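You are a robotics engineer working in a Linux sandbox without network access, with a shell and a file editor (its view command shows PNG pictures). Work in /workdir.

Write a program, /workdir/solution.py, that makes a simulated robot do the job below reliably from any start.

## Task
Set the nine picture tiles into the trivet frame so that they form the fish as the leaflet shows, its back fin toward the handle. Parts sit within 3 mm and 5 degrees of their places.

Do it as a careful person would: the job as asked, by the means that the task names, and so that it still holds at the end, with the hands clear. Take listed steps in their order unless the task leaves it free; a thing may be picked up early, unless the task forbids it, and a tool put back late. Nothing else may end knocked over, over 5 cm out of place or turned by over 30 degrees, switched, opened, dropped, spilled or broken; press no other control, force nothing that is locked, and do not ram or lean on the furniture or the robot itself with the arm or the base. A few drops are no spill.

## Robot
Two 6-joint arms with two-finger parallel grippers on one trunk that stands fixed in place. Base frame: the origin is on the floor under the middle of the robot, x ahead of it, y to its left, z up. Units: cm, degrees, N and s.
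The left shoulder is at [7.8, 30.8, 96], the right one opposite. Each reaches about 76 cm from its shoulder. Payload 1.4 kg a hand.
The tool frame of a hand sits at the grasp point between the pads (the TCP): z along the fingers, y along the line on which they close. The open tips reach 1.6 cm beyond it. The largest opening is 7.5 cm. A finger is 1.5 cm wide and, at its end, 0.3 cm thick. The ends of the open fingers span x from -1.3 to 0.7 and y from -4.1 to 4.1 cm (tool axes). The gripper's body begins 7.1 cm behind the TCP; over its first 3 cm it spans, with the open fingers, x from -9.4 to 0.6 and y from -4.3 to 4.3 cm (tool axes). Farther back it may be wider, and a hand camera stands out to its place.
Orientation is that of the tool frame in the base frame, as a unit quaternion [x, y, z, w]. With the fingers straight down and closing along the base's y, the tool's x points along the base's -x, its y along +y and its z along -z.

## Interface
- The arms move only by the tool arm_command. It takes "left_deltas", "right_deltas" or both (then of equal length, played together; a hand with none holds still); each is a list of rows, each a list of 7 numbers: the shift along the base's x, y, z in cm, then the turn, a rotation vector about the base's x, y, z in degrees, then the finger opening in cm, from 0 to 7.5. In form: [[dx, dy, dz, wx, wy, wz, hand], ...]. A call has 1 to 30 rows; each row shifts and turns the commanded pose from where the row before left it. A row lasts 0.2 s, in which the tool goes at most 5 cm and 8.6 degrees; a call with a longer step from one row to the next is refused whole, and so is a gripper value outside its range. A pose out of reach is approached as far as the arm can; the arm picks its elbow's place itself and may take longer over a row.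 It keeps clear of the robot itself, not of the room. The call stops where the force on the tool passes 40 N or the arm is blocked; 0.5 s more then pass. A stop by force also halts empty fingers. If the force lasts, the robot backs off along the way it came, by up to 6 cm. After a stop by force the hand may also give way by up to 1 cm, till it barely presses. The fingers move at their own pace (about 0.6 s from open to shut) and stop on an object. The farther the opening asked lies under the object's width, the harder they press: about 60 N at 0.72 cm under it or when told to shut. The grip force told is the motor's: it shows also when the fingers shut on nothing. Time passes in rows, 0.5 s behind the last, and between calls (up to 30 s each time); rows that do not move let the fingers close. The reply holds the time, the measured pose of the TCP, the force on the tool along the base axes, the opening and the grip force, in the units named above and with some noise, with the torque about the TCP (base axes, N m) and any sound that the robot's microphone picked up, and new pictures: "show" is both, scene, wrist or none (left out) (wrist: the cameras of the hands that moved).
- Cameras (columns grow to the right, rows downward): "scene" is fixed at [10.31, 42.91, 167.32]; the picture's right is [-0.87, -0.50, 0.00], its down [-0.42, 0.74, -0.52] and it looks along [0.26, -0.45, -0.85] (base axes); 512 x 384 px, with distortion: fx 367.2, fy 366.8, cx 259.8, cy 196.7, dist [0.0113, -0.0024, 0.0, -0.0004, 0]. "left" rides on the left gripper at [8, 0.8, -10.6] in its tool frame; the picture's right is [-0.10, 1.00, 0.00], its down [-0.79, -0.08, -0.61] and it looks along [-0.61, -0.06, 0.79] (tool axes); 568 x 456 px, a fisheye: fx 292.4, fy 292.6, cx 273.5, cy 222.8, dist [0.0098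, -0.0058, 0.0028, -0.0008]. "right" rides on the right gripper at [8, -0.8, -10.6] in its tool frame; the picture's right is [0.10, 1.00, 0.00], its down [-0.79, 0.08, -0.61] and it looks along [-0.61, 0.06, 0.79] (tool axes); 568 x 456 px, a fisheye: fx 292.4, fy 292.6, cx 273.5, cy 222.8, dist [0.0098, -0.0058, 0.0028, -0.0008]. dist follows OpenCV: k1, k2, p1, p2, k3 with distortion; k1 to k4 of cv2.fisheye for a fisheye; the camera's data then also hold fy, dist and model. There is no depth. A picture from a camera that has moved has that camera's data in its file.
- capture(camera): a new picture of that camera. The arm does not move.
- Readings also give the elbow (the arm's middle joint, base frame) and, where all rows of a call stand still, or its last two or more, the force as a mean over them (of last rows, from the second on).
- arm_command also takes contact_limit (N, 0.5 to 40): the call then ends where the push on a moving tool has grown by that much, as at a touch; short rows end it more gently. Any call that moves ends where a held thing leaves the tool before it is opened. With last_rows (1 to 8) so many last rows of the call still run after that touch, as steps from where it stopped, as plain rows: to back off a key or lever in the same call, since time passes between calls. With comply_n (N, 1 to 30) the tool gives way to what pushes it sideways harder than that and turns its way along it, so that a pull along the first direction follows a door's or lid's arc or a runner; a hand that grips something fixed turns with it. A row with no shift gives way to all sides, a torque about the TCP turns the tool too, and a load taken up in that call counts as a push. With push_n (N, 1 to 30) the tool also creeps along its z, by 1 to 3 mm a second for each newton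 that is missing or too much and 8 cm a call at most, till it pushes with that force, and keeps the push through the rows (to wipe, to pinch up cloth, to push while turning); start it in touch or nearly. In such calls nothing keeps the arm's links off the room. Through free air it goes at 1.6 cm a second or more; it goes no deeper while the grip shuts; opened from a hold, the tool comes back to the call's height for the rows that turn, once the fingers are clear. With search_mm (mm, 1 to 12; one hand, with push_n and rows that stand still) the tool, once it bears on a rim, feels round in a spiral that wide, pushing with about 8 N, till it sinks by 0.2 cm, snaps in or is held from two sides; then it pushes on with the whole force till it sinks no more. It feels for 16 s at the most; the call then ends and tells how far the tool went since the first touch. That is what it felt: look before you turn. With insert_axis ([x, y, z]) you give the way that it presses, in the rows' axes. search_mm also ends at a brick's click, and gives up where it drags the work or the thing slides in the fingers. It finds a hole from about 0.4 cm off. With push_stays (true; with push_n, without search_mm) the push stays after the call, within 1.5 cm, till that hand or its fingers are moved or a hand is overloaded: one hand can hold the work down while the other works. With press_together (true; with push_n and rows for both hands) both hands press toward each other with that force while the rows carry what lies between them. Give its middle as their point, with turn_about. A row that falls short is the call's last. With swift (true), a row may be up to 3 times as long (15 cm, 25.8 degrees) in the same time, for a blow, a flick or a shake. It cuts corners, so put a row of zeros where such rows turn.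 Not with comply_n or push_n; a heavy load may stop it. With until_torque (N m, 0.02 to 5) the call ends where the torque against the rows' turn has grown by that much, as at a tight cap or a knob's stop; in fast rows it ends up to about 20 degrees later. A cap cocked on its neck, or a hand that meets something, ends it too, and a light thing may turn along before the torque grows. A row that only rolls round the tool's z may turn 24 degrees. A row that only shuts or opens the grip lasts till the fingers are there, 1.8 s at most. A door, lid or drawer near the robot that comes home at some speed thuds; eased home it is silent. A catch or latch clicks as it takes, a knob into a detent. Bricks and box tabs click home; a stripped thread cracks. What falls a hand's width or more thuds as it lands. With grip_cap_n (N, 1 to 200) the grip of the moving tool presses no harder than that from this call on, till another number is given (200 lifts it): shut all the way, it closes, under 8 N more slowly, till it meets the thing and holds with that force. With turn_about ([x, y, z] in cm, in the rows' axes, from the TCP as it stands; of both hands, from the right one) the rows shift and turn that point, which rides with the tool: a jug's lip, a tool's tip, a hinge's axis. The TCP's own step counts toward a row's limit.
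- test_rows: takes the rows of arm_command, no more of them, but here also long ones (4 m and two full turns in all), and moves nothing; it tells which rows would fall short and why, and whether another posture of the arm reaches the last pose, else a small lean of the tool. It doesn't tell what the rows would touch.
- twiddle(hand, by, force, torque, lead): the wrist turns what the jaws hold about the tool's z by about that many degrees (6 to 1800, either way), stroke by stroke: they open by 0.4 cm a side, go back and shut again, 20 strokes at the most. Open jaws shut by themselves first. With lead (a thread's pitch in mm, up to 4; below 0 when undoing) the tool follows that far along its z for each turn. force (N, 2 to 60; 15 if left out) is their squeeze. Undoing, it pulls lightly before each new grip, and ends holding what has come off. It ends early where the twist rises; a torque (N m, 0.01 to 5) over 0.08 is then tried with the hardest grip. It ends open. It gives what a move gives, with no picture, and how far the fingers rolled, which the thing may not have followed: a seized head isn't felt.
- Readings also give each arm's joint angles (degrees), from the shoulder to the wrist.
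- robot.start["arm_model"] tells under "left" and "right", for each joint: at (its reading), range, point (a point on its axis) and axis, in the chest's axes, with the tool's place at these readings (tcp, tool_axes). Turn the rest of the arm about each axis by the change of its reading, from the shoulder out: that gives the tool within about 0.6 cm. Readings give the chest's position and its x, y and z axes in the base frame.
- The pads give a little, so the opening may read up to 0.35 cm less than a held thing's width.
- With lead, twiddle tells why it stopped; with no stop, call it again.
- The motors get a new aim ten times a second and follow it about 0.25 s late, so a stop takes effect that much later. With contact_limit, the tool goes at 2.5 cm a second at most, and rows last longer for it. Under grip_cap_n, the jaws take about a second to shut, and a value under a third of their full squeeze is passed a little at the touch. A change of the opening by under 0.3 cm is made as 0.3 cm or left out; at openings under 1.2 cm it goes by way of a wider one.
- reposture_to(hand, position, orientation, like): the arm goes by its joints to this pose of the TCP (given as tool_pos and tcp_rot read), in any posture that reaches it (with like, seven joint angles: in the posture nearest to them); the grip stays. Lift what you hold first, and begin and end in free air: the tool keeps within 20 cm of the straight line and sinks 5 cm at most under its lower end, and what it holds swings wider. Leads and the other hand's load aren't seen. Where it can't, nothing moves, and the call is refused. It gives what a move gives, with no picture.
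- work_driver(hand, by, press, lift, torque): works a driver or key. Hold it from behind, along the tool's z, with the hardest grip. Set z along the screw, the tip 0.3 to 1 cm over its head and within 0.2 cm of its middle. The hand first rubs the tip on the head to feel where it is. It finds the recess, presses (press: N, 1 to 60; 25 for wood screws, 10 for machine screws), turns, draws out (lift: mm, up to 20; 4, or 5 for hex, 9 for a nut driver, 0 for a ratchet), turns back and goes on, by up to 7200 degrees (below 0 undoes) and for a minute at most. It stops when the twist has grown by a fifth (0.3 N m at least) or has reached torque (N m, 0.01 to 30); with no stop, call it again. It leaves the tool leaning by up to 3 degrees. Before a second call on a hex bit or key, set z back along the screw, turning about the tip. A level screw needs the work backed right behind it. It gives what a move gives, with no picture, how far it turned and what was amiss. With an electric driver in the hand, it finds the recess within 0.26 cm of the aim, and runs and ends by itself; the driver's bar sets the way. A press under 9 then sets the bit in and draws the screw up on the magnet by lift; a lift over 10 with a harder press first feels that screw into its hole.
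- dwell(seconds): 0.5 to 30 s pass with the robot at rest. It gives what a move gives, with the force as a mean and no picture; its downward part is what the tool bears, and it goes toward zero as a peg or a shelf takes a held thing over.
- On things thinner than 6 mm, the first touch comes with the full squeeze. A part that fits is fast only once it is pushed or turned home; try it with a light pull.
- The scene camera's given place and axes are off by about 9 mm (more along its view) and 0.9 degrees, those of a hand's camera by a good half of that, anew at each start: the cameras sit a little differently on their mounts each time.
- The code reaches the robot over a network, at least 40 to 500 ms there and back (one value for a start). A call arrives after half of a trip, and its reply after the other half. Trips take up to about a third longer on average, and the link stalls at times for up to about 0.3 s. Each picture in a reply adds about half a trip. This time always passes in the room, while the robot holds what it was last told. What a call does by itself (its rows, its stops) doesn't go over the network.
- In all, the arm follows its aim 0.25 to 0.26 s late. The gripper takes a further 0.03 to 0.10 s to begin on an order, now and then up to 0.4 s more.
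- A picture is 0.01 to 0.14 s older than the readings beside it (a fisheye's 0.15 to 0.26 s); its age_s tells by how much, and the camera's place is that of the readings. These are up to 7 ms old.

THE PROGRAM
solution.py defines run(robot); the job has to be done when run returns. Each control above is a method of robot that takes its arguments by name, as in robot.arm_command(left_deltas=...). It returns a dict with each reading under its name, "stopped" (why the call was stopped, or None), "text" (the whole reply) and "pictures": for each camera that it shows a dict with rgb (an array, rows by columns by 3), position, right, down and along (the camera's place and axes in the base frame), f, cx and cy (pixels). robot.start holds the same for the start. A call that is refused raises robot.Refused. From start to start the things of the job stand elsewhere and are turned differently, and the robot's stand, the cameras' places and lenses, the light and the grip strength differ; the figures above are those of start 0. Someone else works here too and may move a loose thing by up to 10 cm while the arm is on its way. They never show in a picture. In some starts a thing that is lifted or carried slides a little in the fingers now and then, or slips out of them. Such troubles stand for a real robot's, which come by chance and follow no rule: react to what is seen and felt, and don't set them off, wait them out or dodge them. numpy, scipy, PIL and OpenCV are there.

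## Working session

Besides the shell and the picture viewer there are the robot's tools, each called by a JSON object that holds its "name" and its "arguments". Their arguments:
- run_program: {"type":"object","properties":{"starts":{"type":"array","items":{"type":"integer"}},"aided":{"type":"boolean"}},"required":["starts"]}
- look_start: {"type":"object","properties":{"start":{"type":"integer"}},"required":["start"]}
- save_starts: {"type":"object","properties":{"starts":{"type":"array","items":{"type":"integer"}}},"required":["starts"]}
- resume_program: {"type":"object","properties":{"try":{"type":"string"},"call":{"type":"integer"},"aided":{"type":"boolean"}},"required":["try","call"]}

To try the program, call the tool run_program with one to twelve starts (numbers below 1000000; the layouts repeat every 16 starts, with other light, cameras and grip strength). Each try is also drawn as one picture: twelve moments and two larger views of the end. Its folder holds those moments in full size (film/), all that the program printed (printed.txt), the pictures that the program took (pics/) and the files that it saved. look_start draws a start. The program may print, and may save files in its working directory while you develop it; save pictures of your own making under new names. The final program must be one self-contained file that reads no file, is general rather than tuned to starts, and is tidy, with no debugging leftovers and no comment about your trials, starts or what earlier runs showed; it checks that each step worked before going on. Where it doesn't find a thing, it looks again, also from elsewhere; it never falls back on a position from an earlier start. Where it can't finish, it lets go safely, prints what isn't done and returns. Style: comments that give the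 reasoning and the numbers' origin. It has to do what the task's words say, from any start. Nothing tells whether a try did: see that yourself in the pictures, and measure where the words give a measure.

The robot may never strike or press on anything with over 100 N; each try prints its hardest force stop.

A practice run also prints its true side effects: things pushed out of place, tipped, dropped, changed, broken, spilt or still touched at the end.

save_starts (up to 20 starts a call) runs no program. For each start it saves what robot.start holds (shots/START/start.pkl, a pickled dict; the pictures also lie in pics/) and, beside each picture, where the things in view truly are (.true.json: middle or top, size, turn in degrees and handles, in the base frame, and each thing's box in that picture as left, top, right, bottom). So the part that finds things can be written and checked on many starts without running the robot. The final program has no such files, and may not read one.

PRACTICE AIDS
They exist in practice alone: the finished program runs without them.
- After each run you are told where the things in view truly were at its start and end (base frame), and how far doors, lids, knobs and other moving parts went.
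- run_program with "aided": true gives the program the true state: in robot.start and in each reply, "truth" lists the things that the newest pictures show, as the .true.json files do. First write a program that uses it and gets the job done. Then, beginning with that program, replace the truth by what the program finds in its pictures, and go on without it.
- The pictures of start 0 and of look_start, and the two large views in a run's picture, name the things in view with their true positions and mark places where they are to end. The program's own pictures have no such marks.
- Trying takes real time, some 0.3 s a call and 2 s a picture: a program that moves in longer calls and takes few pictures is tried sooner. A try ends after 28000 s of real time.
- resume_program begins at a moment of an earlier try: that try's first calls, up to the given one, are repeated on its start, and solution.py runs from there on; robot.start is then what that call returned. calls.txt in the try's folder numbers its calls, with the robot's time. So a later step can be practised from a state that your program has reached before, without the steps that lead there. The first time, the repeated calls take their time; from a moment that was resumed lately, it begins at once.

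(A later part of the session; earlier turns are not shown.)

{"name": "run_program", "arguments": {"starts": [704,705,706,707,708,709,710,711], "aided": false}}

```text
start 704: the program ran to its end; ended at 702 s after 536 calls; force stops 0; side effects: none; picture: runs/040_start704/film.png
truly, at the start (base frame, cm): teal picture tile middle [56.1, -22.5, 75.7], turned -172.0 degrees; yellow picture tile middle [54.9, 6.4, 75.7], turned -72.0 degrees; blue picture tile middle [68.8, 10.1, 75.7], turned -88.0 degrees; pink picture tile middle [41.9, -28.4, 75.7], turned 59.0 degrees; orange picture tile middle [53.8, 17.8, 75.7], turned 157.0 degrees; green picture tile middle [54.8, -41.8, 75.7], turned -77.0 degrees; purple picture tile middle [32.4, -20.7, 75.7], turned 77.0 degrees; red picture tile middle [51.0, 30.2, 75.7], turned -61.0 degrees; grey picture tile middle [45.3, -37.8, 75.7], turned 55.0 degrees; mould yoke middle [41.5, 47.0, 77.3], turned 0.0 degrees; mould yoke middle [48.0, 47.0, 77.3], turned 0.0 degrees; trivet frame middle [47.8, -8.0, 75.8], turned -90.0 degrees; clamp bar middle [34.0, 65.0, 75.8], turned -90.0 degrees; plaster mould half middle [57.1, 47.0, 80.2], turned 90.0 degrees
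truly, at the end (base frame, cm): teal picture tile middle [51.1, -2.8, 76.7], turned -90.0 degrees; yellow picture tile middle [51.2, -8.0, 76.7], turned -89.0 degrees; blue picture tile middle [51.2, -13.2, 76.7], turned -90.0 degrees; pink picture tile middle [46.0, -2.8, 76.7], turned -91.0 degrees; orange picture tile middle [46.0, -8.0, 76.7], turned -90.0 degrees; green picture tile middle [46.0, -13.2, 76.7], turned -90.0 degrees; purple picture tile middle [40.8, -2.8, 76.7], turned -90.0 degrees; red picture tile middle [40.8, -8.0, 76.7], turned -90.0 degrees; grey picture tile middle [40.8, -13.1, 76.7], turned -90.0 degrees; mould yoke middle [48.0, 47.0, 77.3], turned 0.0 degrees; plaster mould half middle [57.1, 47.0, 80.2], turned 90.0 degrees
truly, parts that move: spares box back clip turns from 0 (shut) to 120 (open) degrees: 0 at the start, 0 to 0 on the way, 0 at the end
Setting the yellow tile: the right hand was stopped: stopped in row 1 (right hand): the held thing left the tool; the commanded pose is now the measured one.
All nine tiles are seated.

start 705: the program ran to its end; ended at 574 s after 374 calls; force stops 0; side effects: none; picture: runs/040_start705/film.png
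truly, at the start (base frame, cm): teal picture tile middle [39.3, -37.0, 75.7], turned 119.0 degrees; yellow picture tile middle [50.4, 12.3, 75.7], turned -48.0 degrees; blue picture tile middle [47.7, 21.2, 75.7], turned -1.0 degrees; pink picture tile middle [51.8, -17.2, 75.7], turned 75.0 degrees; orange picture tile middle [35.1, 20.4, 75.7], turned 173.0 degrees; green picture tile middle [49.6, -29.6, 75.7], turned -78.0 degrees; purple picture tile middle [43.3, -18.0, 75.7], turned -15.0 degrees; red picture tile middle [33.1, 10.7, 75.7], turned 81.0 degrees; grey picture tile middle [34.3, -28.4, 75.7], turned -124.0 degrees; trivet frame middle [42.8, -3.0, 75.8], turned -90.0 degrees; leaflet middle [70.1, -11.5, 88.3], turned -98.0 degrees
truly, at the end (base frame, cm): teal picture tile middle [46.2, 2.2, 76.7], turned -91.0 degrees; yellow picture tile middle [46.2, -3.0, 76.7], turned -89.0 degrees; blue picture tile middle [46.2, -8.2, 76.7], turned -91.0 degrees; pink picture tile middle [41.0, 2.2, 76.7], turned -90.0 degrees; orange picture tile middle [41.0, -3.0, 76.7], turned -90.0 degrees; green picture tile middle [41.0, -8.2, 76.7], turned -90.0 degrees; purple picture tile middle [35.8, 2.2, 76.7], turned -90.0 degrees; red picture tile middle [35.8, -3.0, 76.7], turned -89.0 degrees; grey picture tile middle [35.7, -8.2, 76.7], turned -90.0 degrees
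truly, parts that move: spares box back clip turns from 0 (shut) to 120 (open) degrees: 0 at the start, 0 to 0 on the way, 0 at the end
All nine tiles are seated.

start 706: the program ran to its end; ended at 650 s after 474 calls; force stops 0; side effects: none; picture: runs/040_start706/film.png
truly, at the start (base frame, cm): teal picture tile middle [36.4, -32.8, 75.7], turned -48.0 degrees; yellow picture tile middle [65.5, 15.7, 75.7], turned -31.0 degrees; blue picture tile middle [51.2, 10.5, 75.7], turned -151.0 degrees; pink picture tile middle [44.9, -23.4, 75.7], turned 65.0 degrees; orange picture tile middle [40.5, 15.9, 75.7], turned 45.0 degrees; green picture tile middle [56.6, -23.0, 75.7], turned 79.0 degrees; purple picture tile middle [32.1, -7.3, 75.7], turned 159.0 degrees; red picture tile middle [56.2, 31.1, 75.7], turned 50.0 degrees; grey picture tile middle [53.6, -37.9, 75.7], turned -87.0 degrees; mould yoke middle [41.5, 47.0, 77.3], turned 0.0 degrees; mould yoke middle [48.0, 47.0, 77.3], turned 0.0 degrees; trivet frame middle [47.8, -8.0, 75.8], turned -90.0 degrees; clamp bar middle [34.0, 65.0, 75.8], turned -90.0 degrees; plaster mould half middle [57.1, 47.0, 80.2], turned 90.0 degrees
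truly, at the end (base frame, cm): teal picture tile middle [51.2, -2.8, 76.7], turned -90.0 degrees; yellow picture tile middle [51.2, -8.0, 76.7], turned -90.0 degrees; blue picture tile middle [51.2, -13.2, 76.7], turned -90.0 degrees; pink picture tile middle [46.1, -2.8, 76.7], turned -90.0 degrees; orange picture tile middle [46.0, -8.0, 76.7], turned -91.0 degrees; green picture tile middle [46.0, -13.2, 76.7], turned -90.0 degrees; purple picture tile middle [40.9, -2.8, 76.7], turned -90.0 degrees; red picture tile middle [40.8, -8.0, 76.7], turned -90.0 degrees; grey picture tile middle [40.8, -13.2, 76.7], turned -90.0 degrees; mould yoke middle [41.5, 47.0, 77.3], turned 0.0 degrees; clamp bar middle [34.0, 65.0, 75.8], turned -90.0 degrees; mould yoke middle [48.0, 47.0, 77.3], turned 0.0 degrees; plaster mould half middle [57.1, 47.0, 80.2], turned 90.0 degrees
truly, parts that move: spares box back clip turns from 0 (shut) to 120 (open) degrees: 0 at the start, 0 to 0 on the way, 0 at the end
All nine tiles are seated.

start 707: the program ran to its end; ended at 677 s after 453 calls; force stops 0; side effects: none; picture: runs/040_start707/film.png
truly, at the start (base frame, cm): teal picture tile middle [49.1, -27.2, 75.7], turned -137.0 degrees; yellow picture tile middle [66.0, 21.4, 75.7], turned 89.0 degrees; blue picture tile middle [41.2, 12.3, 75.7], turned -163.0 degrees; pink picture tile middle [48.7, -37.7, 75.7], turned 93.0 degrees; orange picture tile middle [44.0, 34.7, 75.7], turned -46.0 degrees; green picture tile middle [57.7, -31.4, 75.7], turned -16.0 degrees; purple picture tile middle [35.2, -22.1, 75.7], turned 138.0 degrees; red picture tile middle [35.7, 27.0, 75.7], turned -98.0 degrees; grey picture tile middle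 [31.5, -8.3, 75.7], turned 87.0 degrees; trivet frame middle [47.8, -3.0, 75.8], turned -90.0 degrees; leaflet middle [73.5, -12.6, 88.3], turned -92.0 degrees; mould yoke middle [41.5, 52.0, 77.3], turned 0.0 degrees
truly, at the end (base frame, cm): teal picture tile middle [51.1, 2.2, 76.7], turned -89.0 degrees; yellow picture tile middle [51.2, -3.1, 76.7], turned -89.0 degrees; blue picture tile middle [51.3, -8.3, 76.7], turned -89.0 degrees; pink picture tile middle [46.0, 2.0, 76.7], turned -89.0 degrees; orange picture tile middle [46.0, -3.2, 76.7], turned -89.0 degrees; green picture tile middle [46.1, -8.4, 76.7], turned -89.0 degrees; purple picture tile middle [40.8, 2.0, 76.7], turned -89.0 degrees; red picture tile middle [40.8, -3.2, 76.7], turned -90.0 degrees; grey picture tile middle [40.9, -8.4, 76.7], turned -89.0 degrees; mould yoke middle [41.5, 52.0, 77.3], turned 0.0 degrees; mould yoke middle [48.0, 52.0, 77.3], turned 0.0 degrees; clamp bar middle [34.0, 70.0, 75.8], turned -90.0 degrees; plaster mould half middle [57.1, 52.0, 80.2], turned 90.0 degrees
truly, parts that move: spares box back clip turns from 0 (shut) to 120 (open) degrees: 0 at the start, 0 to 0 on the way, 0 at the end
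Setting the yellow tile: the right hand was stopped: stopped in row 5 (right hand): the held thing left the tool; the commanded pose is now the measured one.
All nine tiles are seated.

start 708: the program ran to its end; ended at 480 s after 428 calls; force stops 0; side effects: none; picture: runs/040_start708/film.png
truly, at the start (base frame, cm): teal picture tile middle [51.1, -17.2, 75.7], turned 0.0 degrees; yellow picture tile middle [47.8, 31.3, 75.7], turned -24.0 degrees; blue picture tile middle [21.8, 27.2, 75.7], turned -44.0 degrees; pink picture tile middle [34.2, -17.0, 75.7], turned -106.0 degrees; orange picture tile middle [36.9, 27.7, 75.7], turned -170.0 degrees; green picture tile middle [46.3, -6.1, 75.7], turned 82.0 degrees; purple picture tile middle [23.5, -10.2, 75.7], turned -98.0 degrees; red picture tile middle [43.3, 39.5, 75.7], turned -161.0 degrees; grey picture tile middle [31.6, -2.8, 75.7], turned -9.0 degrees; trivet frame middle [37.8, 12.0, 75.8], turned -90.0 degrees; leaflet middle [63.6, 12.3, 88.3], turned -87.0 degrees
truly, at the end (base frame, cm): teal picture tile middle [41.1, 17.3, 76.7], turned -90.0 degrees; yellow picture tile middle [41.2, 12.0, 76.7], turned -90.0 degrees; blue picture tile middle [41.2, 6.9, 76.7], turned -90.0 degrees; pink picture tile middle [36.0, 17.2, 76.7], turned -90.0 degrees; orange picture tile middle [36.0, 12.0, 76.7], turned -90.0 degrees; green picture tile middle [35.9, 6.8, 76.7], turned -90.0 degrees; purple picture tile middle [30.8, 17.3, 76.7], turned -90.0 degrees; red picture tile middle [30.8, 12.0, 76.7], turned -90.0 degrees; grey picture tile middle [30.8, 6.9, 76.7], turned -90.0 degrees; trivet frame middle [37.8, 12.0, 75.8], turned -90.0 degrees
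truly, parts that move: spares box back clip turns from 0 (shut) to 120 (open) degrees: 0 at the start, 0 to 0 on the way, 0 at the end
All nine tiles are seated.

start 709: the program ran to its end; ended at 493 s after 416 calls; force stops 0; side effects: none; picture: runs/040_start709/film.png
truly, at the start (base frame, cm): teal picture tile middle [59.1, -26.3, 75.7], turned -43.0 degrees; yellow picture tile middle [56.1, 25.7, 75.7], turned -36.0 degrees; blue picture tile middle [44.4, 34.9, 75.7], turned -32.0 degrees; pink picture tile middle [38.8, -14.6, 75.7], turned 150.0 degrees; orange picture tile middle [31.1, 9.0, 75.7], turned -83.0 degrees; green picture tile middle [58.3, -18.0, 75.7], turned 112.0 degrees; purple picture tile middle [32.6, -4.3, 75.7], turned -88.0 degrees; red picture tile middle [48.0, 21.5, 75.7], turned 90.0 degrees; grey picture tile middle [44.5, -32.8, 75.7], turned -103.0 degrees; trivet frame middle [47.8, 2.0, 75.8], turned -90.0 degrees
truly, at the end (base frame, cm): teal picture tile middle [51.2, 7.2, 76.7], turned -90.0 degrees; yellow picture tile middle [51.2, 2.1, 76.7], turned -90.0 degrees; blue picture tile middle [51.3, -3.2, 76.7], turned -90.0 degrees; pink picture tile middle [46.1, 7.2, 76.7], turned -90.0 degrees; orange picture tile middle [46.0, 2.1, 76.7], turned -90.0 degrees; green picture tile middle [46.1, -3.2, 76.7], turned -90.0 degrees; purple picture tile middle [40.9, 7.3, 76.7], turned -90.0 degrees; red picture tile middle [40.9, 2.0, 76.7], turned -90.0 degrees; grey picture tile middle [40.8, -3.1, 76.7], turned -90.0 degrees; plaster mould half middle [57.1, 57.0, 80.2], turned 90.0 degrees
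truly, parts that move: spares box back clip turns from 0 (shut) to 120 (open) degrees: 0 at the start, 0 to 0 on the way, 0 at the end
All nine tiles are seated.

start 710: the program ran to its end; ended at 523 s after 449 calls; force stops 0; side effects: none; picture: runs/040_start710/film.png
truly, at the start (base frame, cm): teal picture tile middle [39.9, -24.2, 75.7], turned -74.0 degrees; yellow picture tile middle [59.4, 24.7, 75.7], turned 61.0 degrees; blue picture tile middle [50.3, 25.6, 75.7], turned -171.0 degrees; pink picture tile middle [40.0, -14.6, 75.7], turned 58.0 degrees; orange picture tile middle [44.0, 17.9, 75.7], turned 29.0 degrees; green picture tile middle [61.0, -21.7, 75.7], turned 33.0 degrees; purple picture tile middle [32.2, -14.1, 75.7], turned -13.0 degrees; red picture tile middle [43.2, 32.3, 75.7], turned 81.0 degrees; grey picture tile middle [38.3, -33.6, 75.7], turned -101.0 degrees; trivet frame middle [47.8, 2.0, 75.8], turned -90.0 degrees
truly, at the end (base frame, cm): teal picture tile middle [51.2, 7.2, 76.7], turned -90.0 degrees; yellow picture tile middle [51.1, 2.0, 76.7], turned -90.0 degrees; blue picture tile middle [51.1, -3.2, 76.7], turned -90.0 degrees; pink picture tile middle [46.0, 7.3, 76.7], turned -90.0 degrees; orange picture tile middle [46.1, 2.0, 76.7], turned -90.0 degrees; green picture tile middle [46.0, -3.2, 76.7], turned -90.0 degrees; purple picture tile middle [40.8, 7.2, 76.7], turned -90.0 degrees; red picture tile middle [40.9, 2.0, 76.7], turned -90.0 degrees; grey picture tile middle [40.9, -3.1, 76.7], turned -90.0 degrees; mould yoke middle [41.5, 57.0, 77.3], turned 0.0 degrees; mould yoke middle [48.0, 57.0, 77.3], turned 0.0 degrees; plaster mould half middle [57.1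, 57.0, 80.2], turned 90.0 degrees
truly, parts that move: spares box back clip turns from 0 (shut) to 120 (open) degrees: 0 at the start, 0 to 0 on the way, 0 at the end
All nine tiles are seated.

start 711: the program ran to its end; ended at 620 s after 444 calls; force stops 0; side effects: none; picture: runs/040_start711/film.png
truly, at the start (base frame, cm): teal picture tile middle [44.1, -41.4, 75.7], turned 89.0 degrees; yellow picture tile middle [56.9, 8.4, 75.7], turned -117.0 degrees; blue picture tile middle [43.0, 29.2, 75.7], turned -1.0 degrees; pink picture tile middle [32.7, -13.9, 75.7], turned -71.0 degrees; orange picture tile middle [35.9, 14.5, 75.7], turned 87.0 degrees; green picture tile middle [54.7, -28.8, 75.7], turned 68.0 degrees; purple picture tile middle [36.4, 7.0, 75.7], turned 150.0 degrees; red picture tile middle [45.9, 13.1, 75.7], turned -134.0 degrees; grey picture tile middle [42.7, -26.9, 75.7], turned 104.0 degrees; trivet frame middle [47.8, -8.0, 75.8], turned -90.0 degrees
truly, at the end (base frame, cm): teal picture tile middle [51.2, -2.7, 76.7], turned -90.0 degrees; yellow picture tile middle [51.1, -7.9, 76.7], turned -90.0 degrees; blue picture tile middle [51.2, -13.2, 76.7], turned -89.0 degrees; pink picture tile middle [46.0, -2.7, 76.7], turned -89.0 degrees; orange picture tile middle [45.9, -7.9, 76.7], turned -90.0 degrees; green picture tile middle [45.9, -13.2, 76.7], turned -90.0 degrees; purple picture tile middle [40.8, -2.7, 76.7], turned -90.0 degrees; red picture tile middle [40.7, -8.0, 76.7], turned -90.0 degrees; grey picture tile middle [40.8, -13.2, 76.7], turned -90.0 degrees; mould yoke middle [41.5, 47.0, 77.3], turned 0.0 degrees; clamp bar middle [34.0, 65.0, 75.8], turned -90.0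 degrees; mould yoke middle [48.0, 47.0, 77.3], turned 0.0 degrees; plaster mould half middle [57.1, 47.0, 80.2], turned 90.0 degrees
truly, parts that move: spares box back clip turns from 0 (shut) to 120 (open) degrees: 0 at the start, 0 to 0 on the way, 0 at the end
All nine tiles are seated.
```

View /workdir/runs/040_start707/film.png

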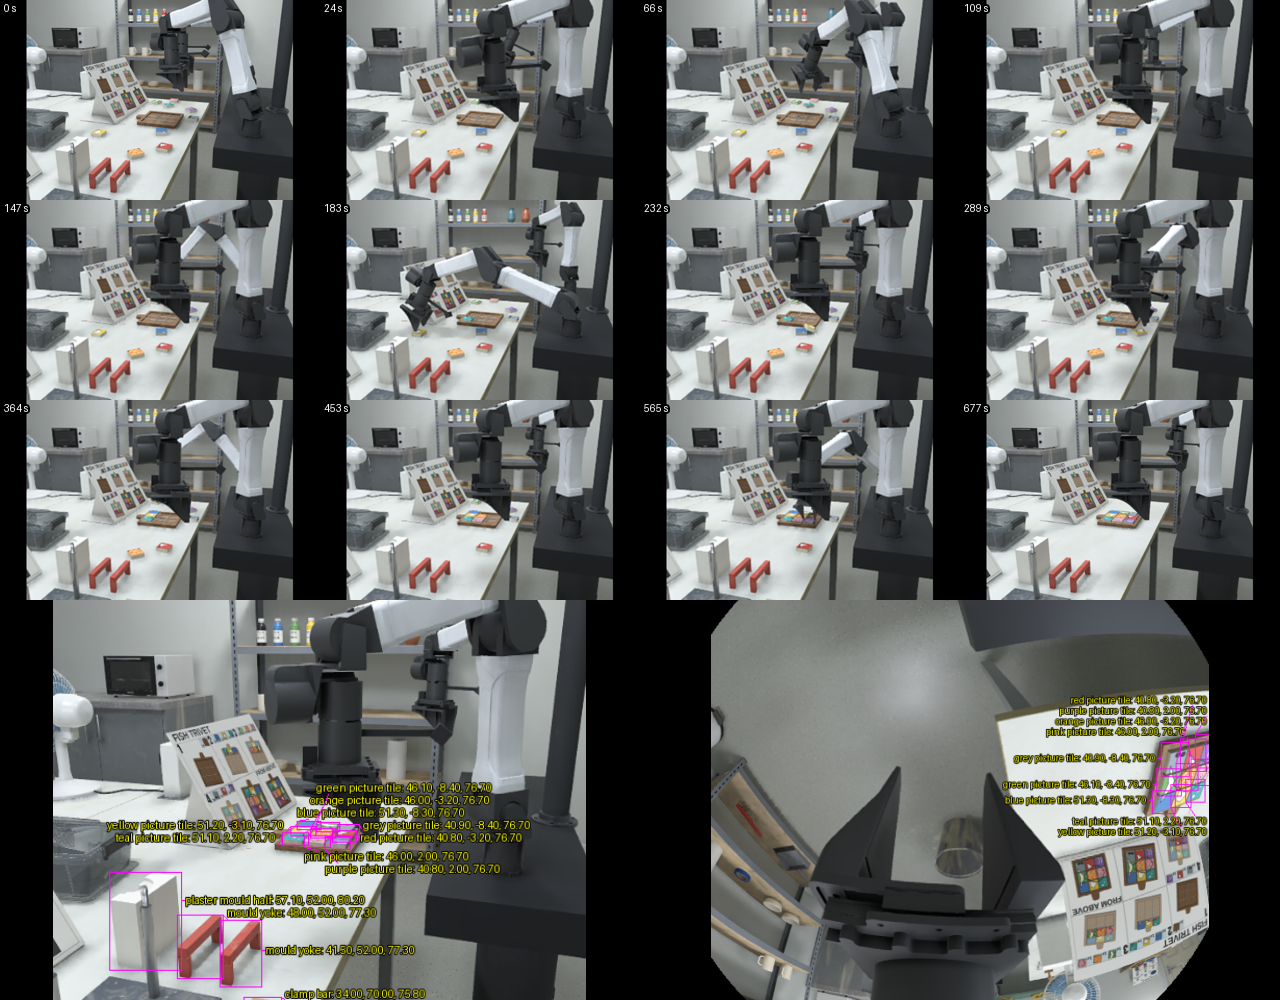

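{"name": "run_program", "arguments": {"starts": [712,713,714,715,716,717,718,719], "aided": false}}

```text
start 712: the program ran to its end; ended at 641 s after 470 calls; force stops 0; side effects: none; picture: runs/041_start712/film.png
truly, at the start (base frame, cm): teal picture tile middle [46.8, -35.6, 75.7], turned 63.0 degrees; yellow picture tile middle [60.5, 22.0, 75.7], turned -161.0 degrees; blue picture tile middle [42.7, 11.3, 75.7], turned -107.0 degrees; pink picture tile middle [50.6, -20.6, 75.7], turned 159.0 degrees; orange picture tile middle [41.5, -24.1, 75.7], turned -179.0 degrees; green picture tile middle [63.6, -30.2, 75.7], turned 66.0 degrees; purple picture tile middle [36.7, -11.2, 75.7], turned 112.0 degrees; red picture tile middle [48.2, 22.4, 75.7], turned -61.0 degrees; grey picture tile middle [55.5, -30.1, 75.7], turned -101.0 degrees; mould yoke middle [46.5, 52.0, 77.3], turned 0.0 degrees; mould yoke middle [53.0, 52.0, 77.3], turned 0.0 degrees; plaster mould half middle [62.1, 52.0, 80.2], turned 90.0 degrees; clamp bar middle [39.0, 70.0, 75.8], turned -90.0 degrees; trivet frame middle [52.8, -3.0, 75.8], turned -90.0 degrees
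truly, at the end (base frame, cm): teal picture tile middle [56.2, 2.1, 76.7], turned -90.0 degrees; yellow picture tile middle [56.2, -3.0, 76.7], turned -90.0 degrees; blue picture tile middle [56.2, -8.2, 76.7], turned -89.0 degrees; pink picture tile middle [51.0, 2.2, 76.7], turned -90.0 degrees; orange picture tile middle [51.0, -3.0, 76.7], turned -90.0 degrees; green picture tile middle [51.0, -8.2, 76.7], turned -90.0 degrees; purple picture tile middle [45.8, 2.2, 76.7], turned -90.0 degrees; red picture tile middle [45.9, -3.0, 76.7], turned -90.0 degrees; grey picture tile middle [45.8, -8.2, 76.7], turned -90.0 degrees; mould yoke middle [46.5, 52.0, 77.3], turned 0.0 degrees; clamp bar middle [39.0, 70.0, 75.8], turned -90.0 degrees; mould yoke middle [53.0, 52.0, 77.3], turned 0.0 degrees; plaster mould half middle [62.1, 52.0, 80.2], turned 90.0 degrees
truly, parts that move: spares box back clip turns from 0 (shut) to 120 (open) degrees: 0 at the start, 0 to 0 on the way, 0 at the end
All nine tiles are seated.

start 713: the program ran to its end; ended at 504 s after 407 calls; force stops 0; side effects: none; picture: runs/041_start713/film.png
truly, at the start (base frame, cm): teal picture tile middle [41.4, -10.0, 75.7], turned -137.0 degrees; yellow picture tile middle [58.2, 22.3, 75.7], turned -7.0 degrees; blue picture tile middle [42.0, 23.0, 75.7], turned -111.0 degrees; pink picture tile middle [53.7, -12.5, 75.7], turned 115.0 degrees; orange picture tile middle [58.7, 32.3, 75.7], turned -42.0 degrees; green picture tile middle [62.6, -21.8, 75.7], turned 166.0 degrees; purple picture tile middle [39.2, -18.4, 75.7], turned 17.0 degrees; red picture tile middle [33.5, 27.1, 75.7], turned -10.0 degrees; grey picture tile middle [52.6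, -26.1, 75.7], turned 54.0 degrees; trivet frame middle [47.8, 7.0, 75.8], turned -90.0 degrees
truly, at the end (base frame, cm): teal picture tile middle [51.2, 12.2, 76.7], turned -91.0 degrees; yellow picture tile middle [51.2, 7.0, 76.7], turned -90.0 degrees; blue picture tile middle [51.2, 1.8, 76.7], turned -91.0 degrees; pink picture tile middle [46.0, 12.2, 76.7], turned -90.0 degrees; orange picture tile middle [46.0, 7.0, 76.7], turned -90.0 degrees; green picture tile middle [46.0, 1.7, 76.7], turned -90.0 degrees; purple picture tile middle [40.8, 12.2, 76.7], turned -90.0 degrees; red picture tile middle [40.8, 6.9, 76.7], turned -90.0 degrees; grey picture tile middle [40.8, 1.8, 76.7], turned -90.0 degrees; mould yoke middle [41.5, 62.0, 77.3], turned 0.0 degrees; mould yoke middle [48.0, 62.0, 77.3], turned 0.0 degrees; plaster mould half middle [57.1, 62.0, 80.2], turned 90.0 degrees; clamp bar middle [34.0, 80.0, 75.8], turned -90.0 degrees
truly, parts that move: spares box back clip turns from 0 (shut) to 120 (open) degrees: 0 at the start, 0 to 0 on the way, 0 at the end
Setting the blue tile: the blue tile is not where it was.
All nine tiles are seated.

start 714: the program ran to its end; ended at 537 s after 433 calls; force stops 0; side effects: none; picture: runs/041_start714/film.png
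truly, at the start (base frame, cm): teal picture tile middle [42.6, -25.3, 75.7], turned 96.0 degrees; yellow picture tile middle [52.5, 18.6, 75.7], turned 52.0 degrees; blue picture tile middle [41.5, 22.1, 75.7], turned -173.0 degrees; pink picture tile middle [43.8, -40.0, 75.7], turned 179.0 degrees; orange picture tile middle [51.7, 5.9, 75.7], turned 12.0 degrees; green picture tile middle [49.5, -24.5, 75.7], turned 88.0 degrees; purple picture tile middle [29.5, -22.5, 75.7], turned 23.0 degrees; red picture tile middle [35.3, 12.3, 75.7], turned 19.0 degrees; grey picture tile middle [29.8, -37.2, 75.7], turned -73.0 degrees; mould yoke middle [36.5, 47.0, 77.3], turned 0.0 degrees; mould yoke middle [43.0, 47.0, 77.3], turned 0.0 degrees; plaster mould half middle [52.1, 47.0, 80.2], turned 90.0 degrees; trivet frame middle [42.8, -8.0, 75.8], turned -90.0 degrees; clamp bar middle [29.0, 65.0, 75.8], turned -90.0 degrees; leaflet middle [70.4, -12.9, 88.3], turned -90.0 degrees
truly, at the end (base frame, cm): teal picture tile middle [46.2, -2.8, 76.7], turned -90.0 degrees; yellow picture tile middle [46.3, -8.0, 76.7], turned -90.0 degrees; blue picture tile middle [46.2, -13.2, 76.7], turned -90.0 degrees; pink picture tile middle [41.1, -2.8, 76.7], turned -90.0 degrees; orange picture tile middle [41.0, -8.0, 76.7], turned -90.0 degrees; green picture tile middle [41.1, -13.3, 76.7], turned -90.0 degrees; purple picture tile middle [35.8, -2.8, 76.7], turned -90.0 degrees; red picture tile middle [35.9, -8.0, 76.7], turned -90.0 degrees; grey picture tile middle [35.8, -13.2, 76.7], turned -90.0 degrees; mould yoke middle [36.5, 47.0, 77.3], turned 0.0 degrees; mould yoke middle [43.0, 47.0, 77.3], turned 0.0 degrees; clamp bar middle [29.0, 65.0,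 75.8], turned -90.0 degrees; plaster mould half middle [52.1, 47.0, 80.2], turned 90.0 degrees
truly, parts that move: spares box back clip turns from 0 (shut) to 120 (open) degrees: 0 at the start, 0 to 0 on the way, 0 at the end
Setting the yellow tile: the right hand was stopped: stopped in row 1 (right hand): the held thing left the tool; the commanded pose is now the measured one.
Setting the yellow tile: the right hand was stopped: stopped in row 1 (right hand): the held thing left the tool; the commanded pose is now the measured one.
All nine tiles are seated.

start 715: the program ran to its end; ended at 632 s after 427 calls; force stops 0; side effects: none; picture: runs/041_start715/film.png
truly, at the start (base frame, cm): teal picture tile middle [31.6, -25.5, 75.7], turned -97.0 degrees; yellow picture tile middle [54.8, 24.4, 75.7], turned 135.0 degrees; blue picture tile middle [33.2, 45.4, 75.7], turned -97.0 degrees; pink picture tile middle [52.5, -17.2, 75.7], turned -102.0 degrees; orange picture tile middle [42.3, 27.1, 75.7], turned 159.0 degrees; green picture tile middle [53.2, -9.5, 75.7], turned 29.0 degrees; purple picture tile middle [34.6, -10.8, 75.7], turned 72.0 degrees; red picture tile middle [29.3, 23.0, 75.7], turned -25.0 degrees; grey picture tile middle [39.3, -24.9, 75.7], turned 109.0 degrees; mould yoke middle [36.5, 62.0, 77.3], turned 0.0 degrees; mould yoke middle [43.0, 62.0, 77.3], turned 0.0 degrees; trivet frame middle [42.8, 7.0, 75.8], turned -90.0 degrees; plaster mould half middle [52.1, 62.0, 80.2], turned 90.0 degrees; clamp bar middle [29.0, 80.0, 75.8], turned -90.0 degrees
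truly, at the end (base frame, cm): teal picture tile middle [46.2, 12.3, 76.7], turned -90.0 degrees; yellow picture tile middle [46.2, 7.1, 76.7], turned -90.0 degrees; blue picture tile middle [46.2, 1.9, 76.7], turned -90.0 degrees; pink picture tile middle [41.0, 12.3, 76.7], turned -91.0 degrees; orange picture tile middle [41.0, 7.0, 76.7], turned -90.0 degrees; green picture tile middle [41.0, 1.9, 76.7], turned -90.0 degrees; purple picture tile middle [35.9, 12.3, 76.7], turned -90.0 degrees; red picture tile middle [35.8, 7.1, 76.7], turned -90.0 degrees; grey picture tile middle [35.8, 1.9, 76.7], turned -90.0 degrees; mould yoke middle [36.5, 62.0, 77.3], turned 0.0 degrees; mould yoke middle [43.0, 62.0, 77.3], turned 0.0 degrees; plaster mould half middle [52.1, 62.0, 80.2], turned 90.0 degrees; clamp bar middle [29.0, 80.0, 75.8], turned -90.0 degrees
truly, parts that move: spares box back clip turns from 0 (shut) to 120 (open) degrees: 0 at the start, 0 to 0 on the way, 0 at the end
All nine tiles are seated.

start 716: the program ran to its end; ended at 562 s after 448 calls; force stops 0; side effects: none; picture: runs/041_start716/film.png
truly, at the start (base frame, cm): teal picture tile middle [45.1, -22.8, 75.7], turned -154.0 degrees; yellow picture tile middle [54.1, 15.8, 75.7], turned 137.0 degrees; blue picture tile middle [45.7, 24.4, 75.7], turned 44.0 degrees; pink picture tile middle [36.4, -20.8, 75.7], turned -24.0 degrees; orange picture tile middle [45.9, 11.6, 75.7], turned 74.0 degrees; green picture tile middle [54.8, -23.1, 75.7], turned 69.0 degrees; purple picture tile middle [26.5, -9.0, 75.7], turned -138.0 degrees; red picture tile middle [36.5, 12.7, 75.7], turned 62.0 degrees; grey picture tile middle [48.7, -30.8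, 75.7], turned -85.0 degrees; mould yoke middle [36.5, 52.0, 77.3], turned 0.0 degrees; mould yoke middle [43.0, 52.0, 77.3], turned 0.0 degrees; plaster mould half middle [52.1, 52.0, 80.2], turned 90.0 degrees; clamp bar middle [29.0, 70.0, 75.8], turned -90.0 degrees; trivet frame middle [42.8, -3.0, 75.8], turned -90.0 degrees
truly, at the end (base frame, cm): teal picture tile middle [46.2, 2.3, 76.7], turned -90.0 degrees; yellow picture tile middle [46.2, -3.0, 76.7], turned -90.0 degrees; blue picture tile middle [46.1, -8.2, 76.7], turned -90.0 degrees; pink picture tile middle [41.0, 2.2, 76.7], turned -90.0 degrees; orange picture tile middle [41.0, -3.0, 76.7], turned -90.0 degrees; green picture tile middle [41.0, -8.2, 76.7], turned -90.0 degrees; purple picture tile middle [35.8, 2.3, 76.7], turned -90.0 degrees; red picture tile middle [35.8, -3.0, 76.7], turned -90.0 degrees; grey picture tile middle [35.8, -8.2, 76.7], turned -90.0 degrees; mould yoke middle [43.0, 52.0, 77.3], turned 0.0 degrees; plaster mould half middle [52.1, 52.0, 80.2], turned 90.0 degrees
truly, parts that move: spares box back clip turns from 0 (shut) to 120 (open) degrees: 0 at the start, 0 to 0 on the way, 0 at the end
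Setting the purple tile: the left hand was stopped: out of reach.
All nine tiles are seated.

start 717: the program ran to its end; ended at 602 s after 468 calls; force stops 0; side effects: none; picture: runs/041_start717/film.png
truly, at the start (base frame, cm): teal picture tile middle [49.3, -17.0, 75.7], turned 103.0 degrees; yellow picture tile middle [65.1, 16.2, 75.7], turned 98.0 degrees; blue picture tile middle [49.1, 12.6, 75.7], turned -131.0 degrees; pink picture tile middle [36.7, -14.8, 75.7], turned -80.0 degrees; orange picture tile middle [40.2, 14.2, 75.7], turned -109.0 degrees; green picture tile middle [59.4, -17.3, 75.7], turned -63.0 degrees; purple picture tile middle [55.2, -26.6, 75.7], turned 48.0 degrees; red picture tile middle [40.1, 26.2, 75.7], turned -127.0 degrees; grey picture tile middle [47.4, -36.2, 75.7], turned -81.0 degrees; mould yoke middle [46.5, 52.0, 77.3], turned 0.0 degrees; mould yoke middle [53.0, 52.0, 77.3], turned 0.0 degrees; clamp bar middle [39.0, 70.0, 75.8], turned -90.0 degrees; plaster mould half middle [62.1, 52.0, 80.2], turned 90.0 degrees; trivet frame middle [52.8, -3.0, 75.8], turned -90.0 degrees
truly, at the end (base frame, cm): teal picture tile middle [56.2, 2.2, 76.7], turned -90.0 degrees; yellow picture tile middle [56.2, -3.0, 76.7], turned -90.0 degrees; blue picture tile middle [56.2, -8.2, 76.7], turned -89.0 degrees; pink picture tile middle [51.0, 2.2, 76.7], turned -90.0 degrees; orange picture tile middle [51.0, -3.0, 76.7], turned -90.0 degrees; green picture tile middle [51.0, -8.2, 76.7], turned -90.0 degrees; purple picture tile middle [45.8, 2.3, 76.7], turned -90.0 degrees; red picture tile middle [45.8, -2.9, 76.7], turned -90.0 degrees; grey picture tile middle [45.8, -8.2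, 76.7], turned -90.0 degrees; plaster mould half middle [62.1, 52.0, 80.2], turned 90.0 degrees
truly, parts that move: spares box back clip turns from 0 (shut) to 120 (open) degrees: 0 at the start, 0 to 0 on the way, 0 at the end
Setting the yellow tile: no hand can take the yellow tile to its place.
All nine tiles are seated.

start 718: the program ran to its end; ended at 562 s after 365 calls; force stops 0; side effects: none; picture: runs/041_start718/film.png
truly, at the start (base frame, cm): teal picture tile middle [31.8, -11.7, 75.7], turned 31.0 degrees; yellow picture tile middle [49.5, 22.2, 75.7], turned 148.0 degrees; blue picture tile middle [34.5, 23.7, 75.7], turned -121.0 degrees; pink picture tile middle [27.2, 3.3, 75.7], turned 88.0 degrees; orange picture tile middle [29.3, 37.9, 75.7], turned -118.0 degrees; green picture tile middle [52.4, -11.0, 75.7], turned -103.0 degrees; purple picture tile middle [26.5, 11.7, 75.7], turned -35.0 degrees; red picture tile middle [59.6, 28.6, 75.7], turned -81.0 degrees; grey picture tile middle [38.3, -22.3, 75.7], turned -21.0 degrees; trivet frame middle [42.8, 7.0, 75.8], turned -90.0 degrees; mould yoke middle [36.5, 62.0, 77.3], turned 0.0 degrees; mould yoke middle [43.0, 62.0, 77.3], turned 0.0 degrees; leaflet middle [70.5, 1.2, 88.3], turned -94.0 degrees; plaster mould half middle [52.1, 62.0, 80.2], turned 90.0 degrees; spares box back clip middle [71.9, 42.0, 83.6], turned to 0.0 degrees (shut 0.0, open 120.0)
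truly, at the end (base frame, cm): teal picture tile middle [46.2, 12.2, 76.7], turned -90.0 degrees; yellow picture tile middle [46.2, 7.0, 76.7], turned -90.0 degrees; blue picture tile middle [46.2, 1.8, 76.7], turned -90.0 degrees; pink picture tile middle [41.0, 12.2, 76.7], turned -90.0 degrees; orange picture tile middle [41.0, 7.0, 76.7], turned -90.0 degrees; green picture tile middle [41.0, 1.8, 76.7], turned -90.0 degrees; purple picture tile middle [35.8, 12.2, 76.7], turned -90.0 degrees; red picture tile middle [35.8, 7.0, 76.7], turned -90.0 degrees; grey picture tile middle [35.8, 1.9, 76.7], turned -90.0 degrees; mould yoke middle [36.5, 62.0, 77.3], turned 0.0 degrees; mould yoke middle [43.0, 62.0, 77.3], turned 0.0 degrees; plaster mould half middle [52.1, 62.0, 80.2], turned 90.0 degrees
truly, parts that move: spares box back clip turns from 0 (shut) to 120 (open) degrees: 0 at the start, 0 to 0 on the way, 0 at the end
All nine tiles are seated.

start 719: the program ran to its end; ended at 520 s after 368 calls; force stops 0; side effects: none; picture: runs/041_start719/film.png
truly, at the start (base frame, cm): teal picture tile middle [43.3, -30.8, 75.7], turned 130.0 degrees; yellow picture tile middle [57.2, 16.4, 75.7], turned 51.0 degrees; blue picture tile middle [37.4, 11.7, 75.7], turned -99.0 degrees; pink picture tile middle [42.7, -17.1, 75.7], turned 97.0 degrees; orange picture tile middle [36.1, 22.6, 75.7], turned -15.0 degrees; green picture tile middle [60.0, -16.7, 75.7], turned 175.0 degrees; purple picture tile middle [31.9, -25.9, 75.7], turned -99.0 degrees; red picture tile middle [45.7, 30.8, 75.7], turned 86.0 degrees; grey picture tile middle [58.6, -27.3, 75.7], turned -105.0 degrees; trivet frame middle [47.8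, -3.0, 75.8], turned -90.0 degrees
truly, at the end (base frame, cm): teal picture tile middle [51.2, 2.2, 76.7], turned -91.0 degrees; yellow picture tile middle [51.2, -3.0, 76.7], turned -90.0 degrees; blue picture tile middle [51.2, -8.2, 76.7], turned -90.0 degrees; pink picture tile middle [46.0, 2.3, 76.7], turned -90.0 degrees; orange picture tile middle [45.9, -3.0, 76.7], turned -90.0 degrees; green picture tile middle [46.0, -8.2, 76.7], turned -90.0 degrees; purple picture tile middle [40.8, 2.2, 76.7], turned -90.0 degrees; red picture tile middle [40.9, -2.9, 76.7], turned -90.0 degrees; grey picture tile middle [40.8, -8.2, 76.7], turned -90.0 degrees; mould yoke middle [41.5, 52.0, 77.3], turned 0.0 degrees; mould yoke middle [48.0, 52.0, 77.3], turned 0.0 degrees; plaster mould half middle [57.1, 52.0, 80.2], turned 90.0 degrees
truly, parts that move: spares box back clip turns from 0 (shut) to 120 (open) degrees: 0 at the start, 0 to 0 on the way, 0 at the end
All nine tiles are seated.
```

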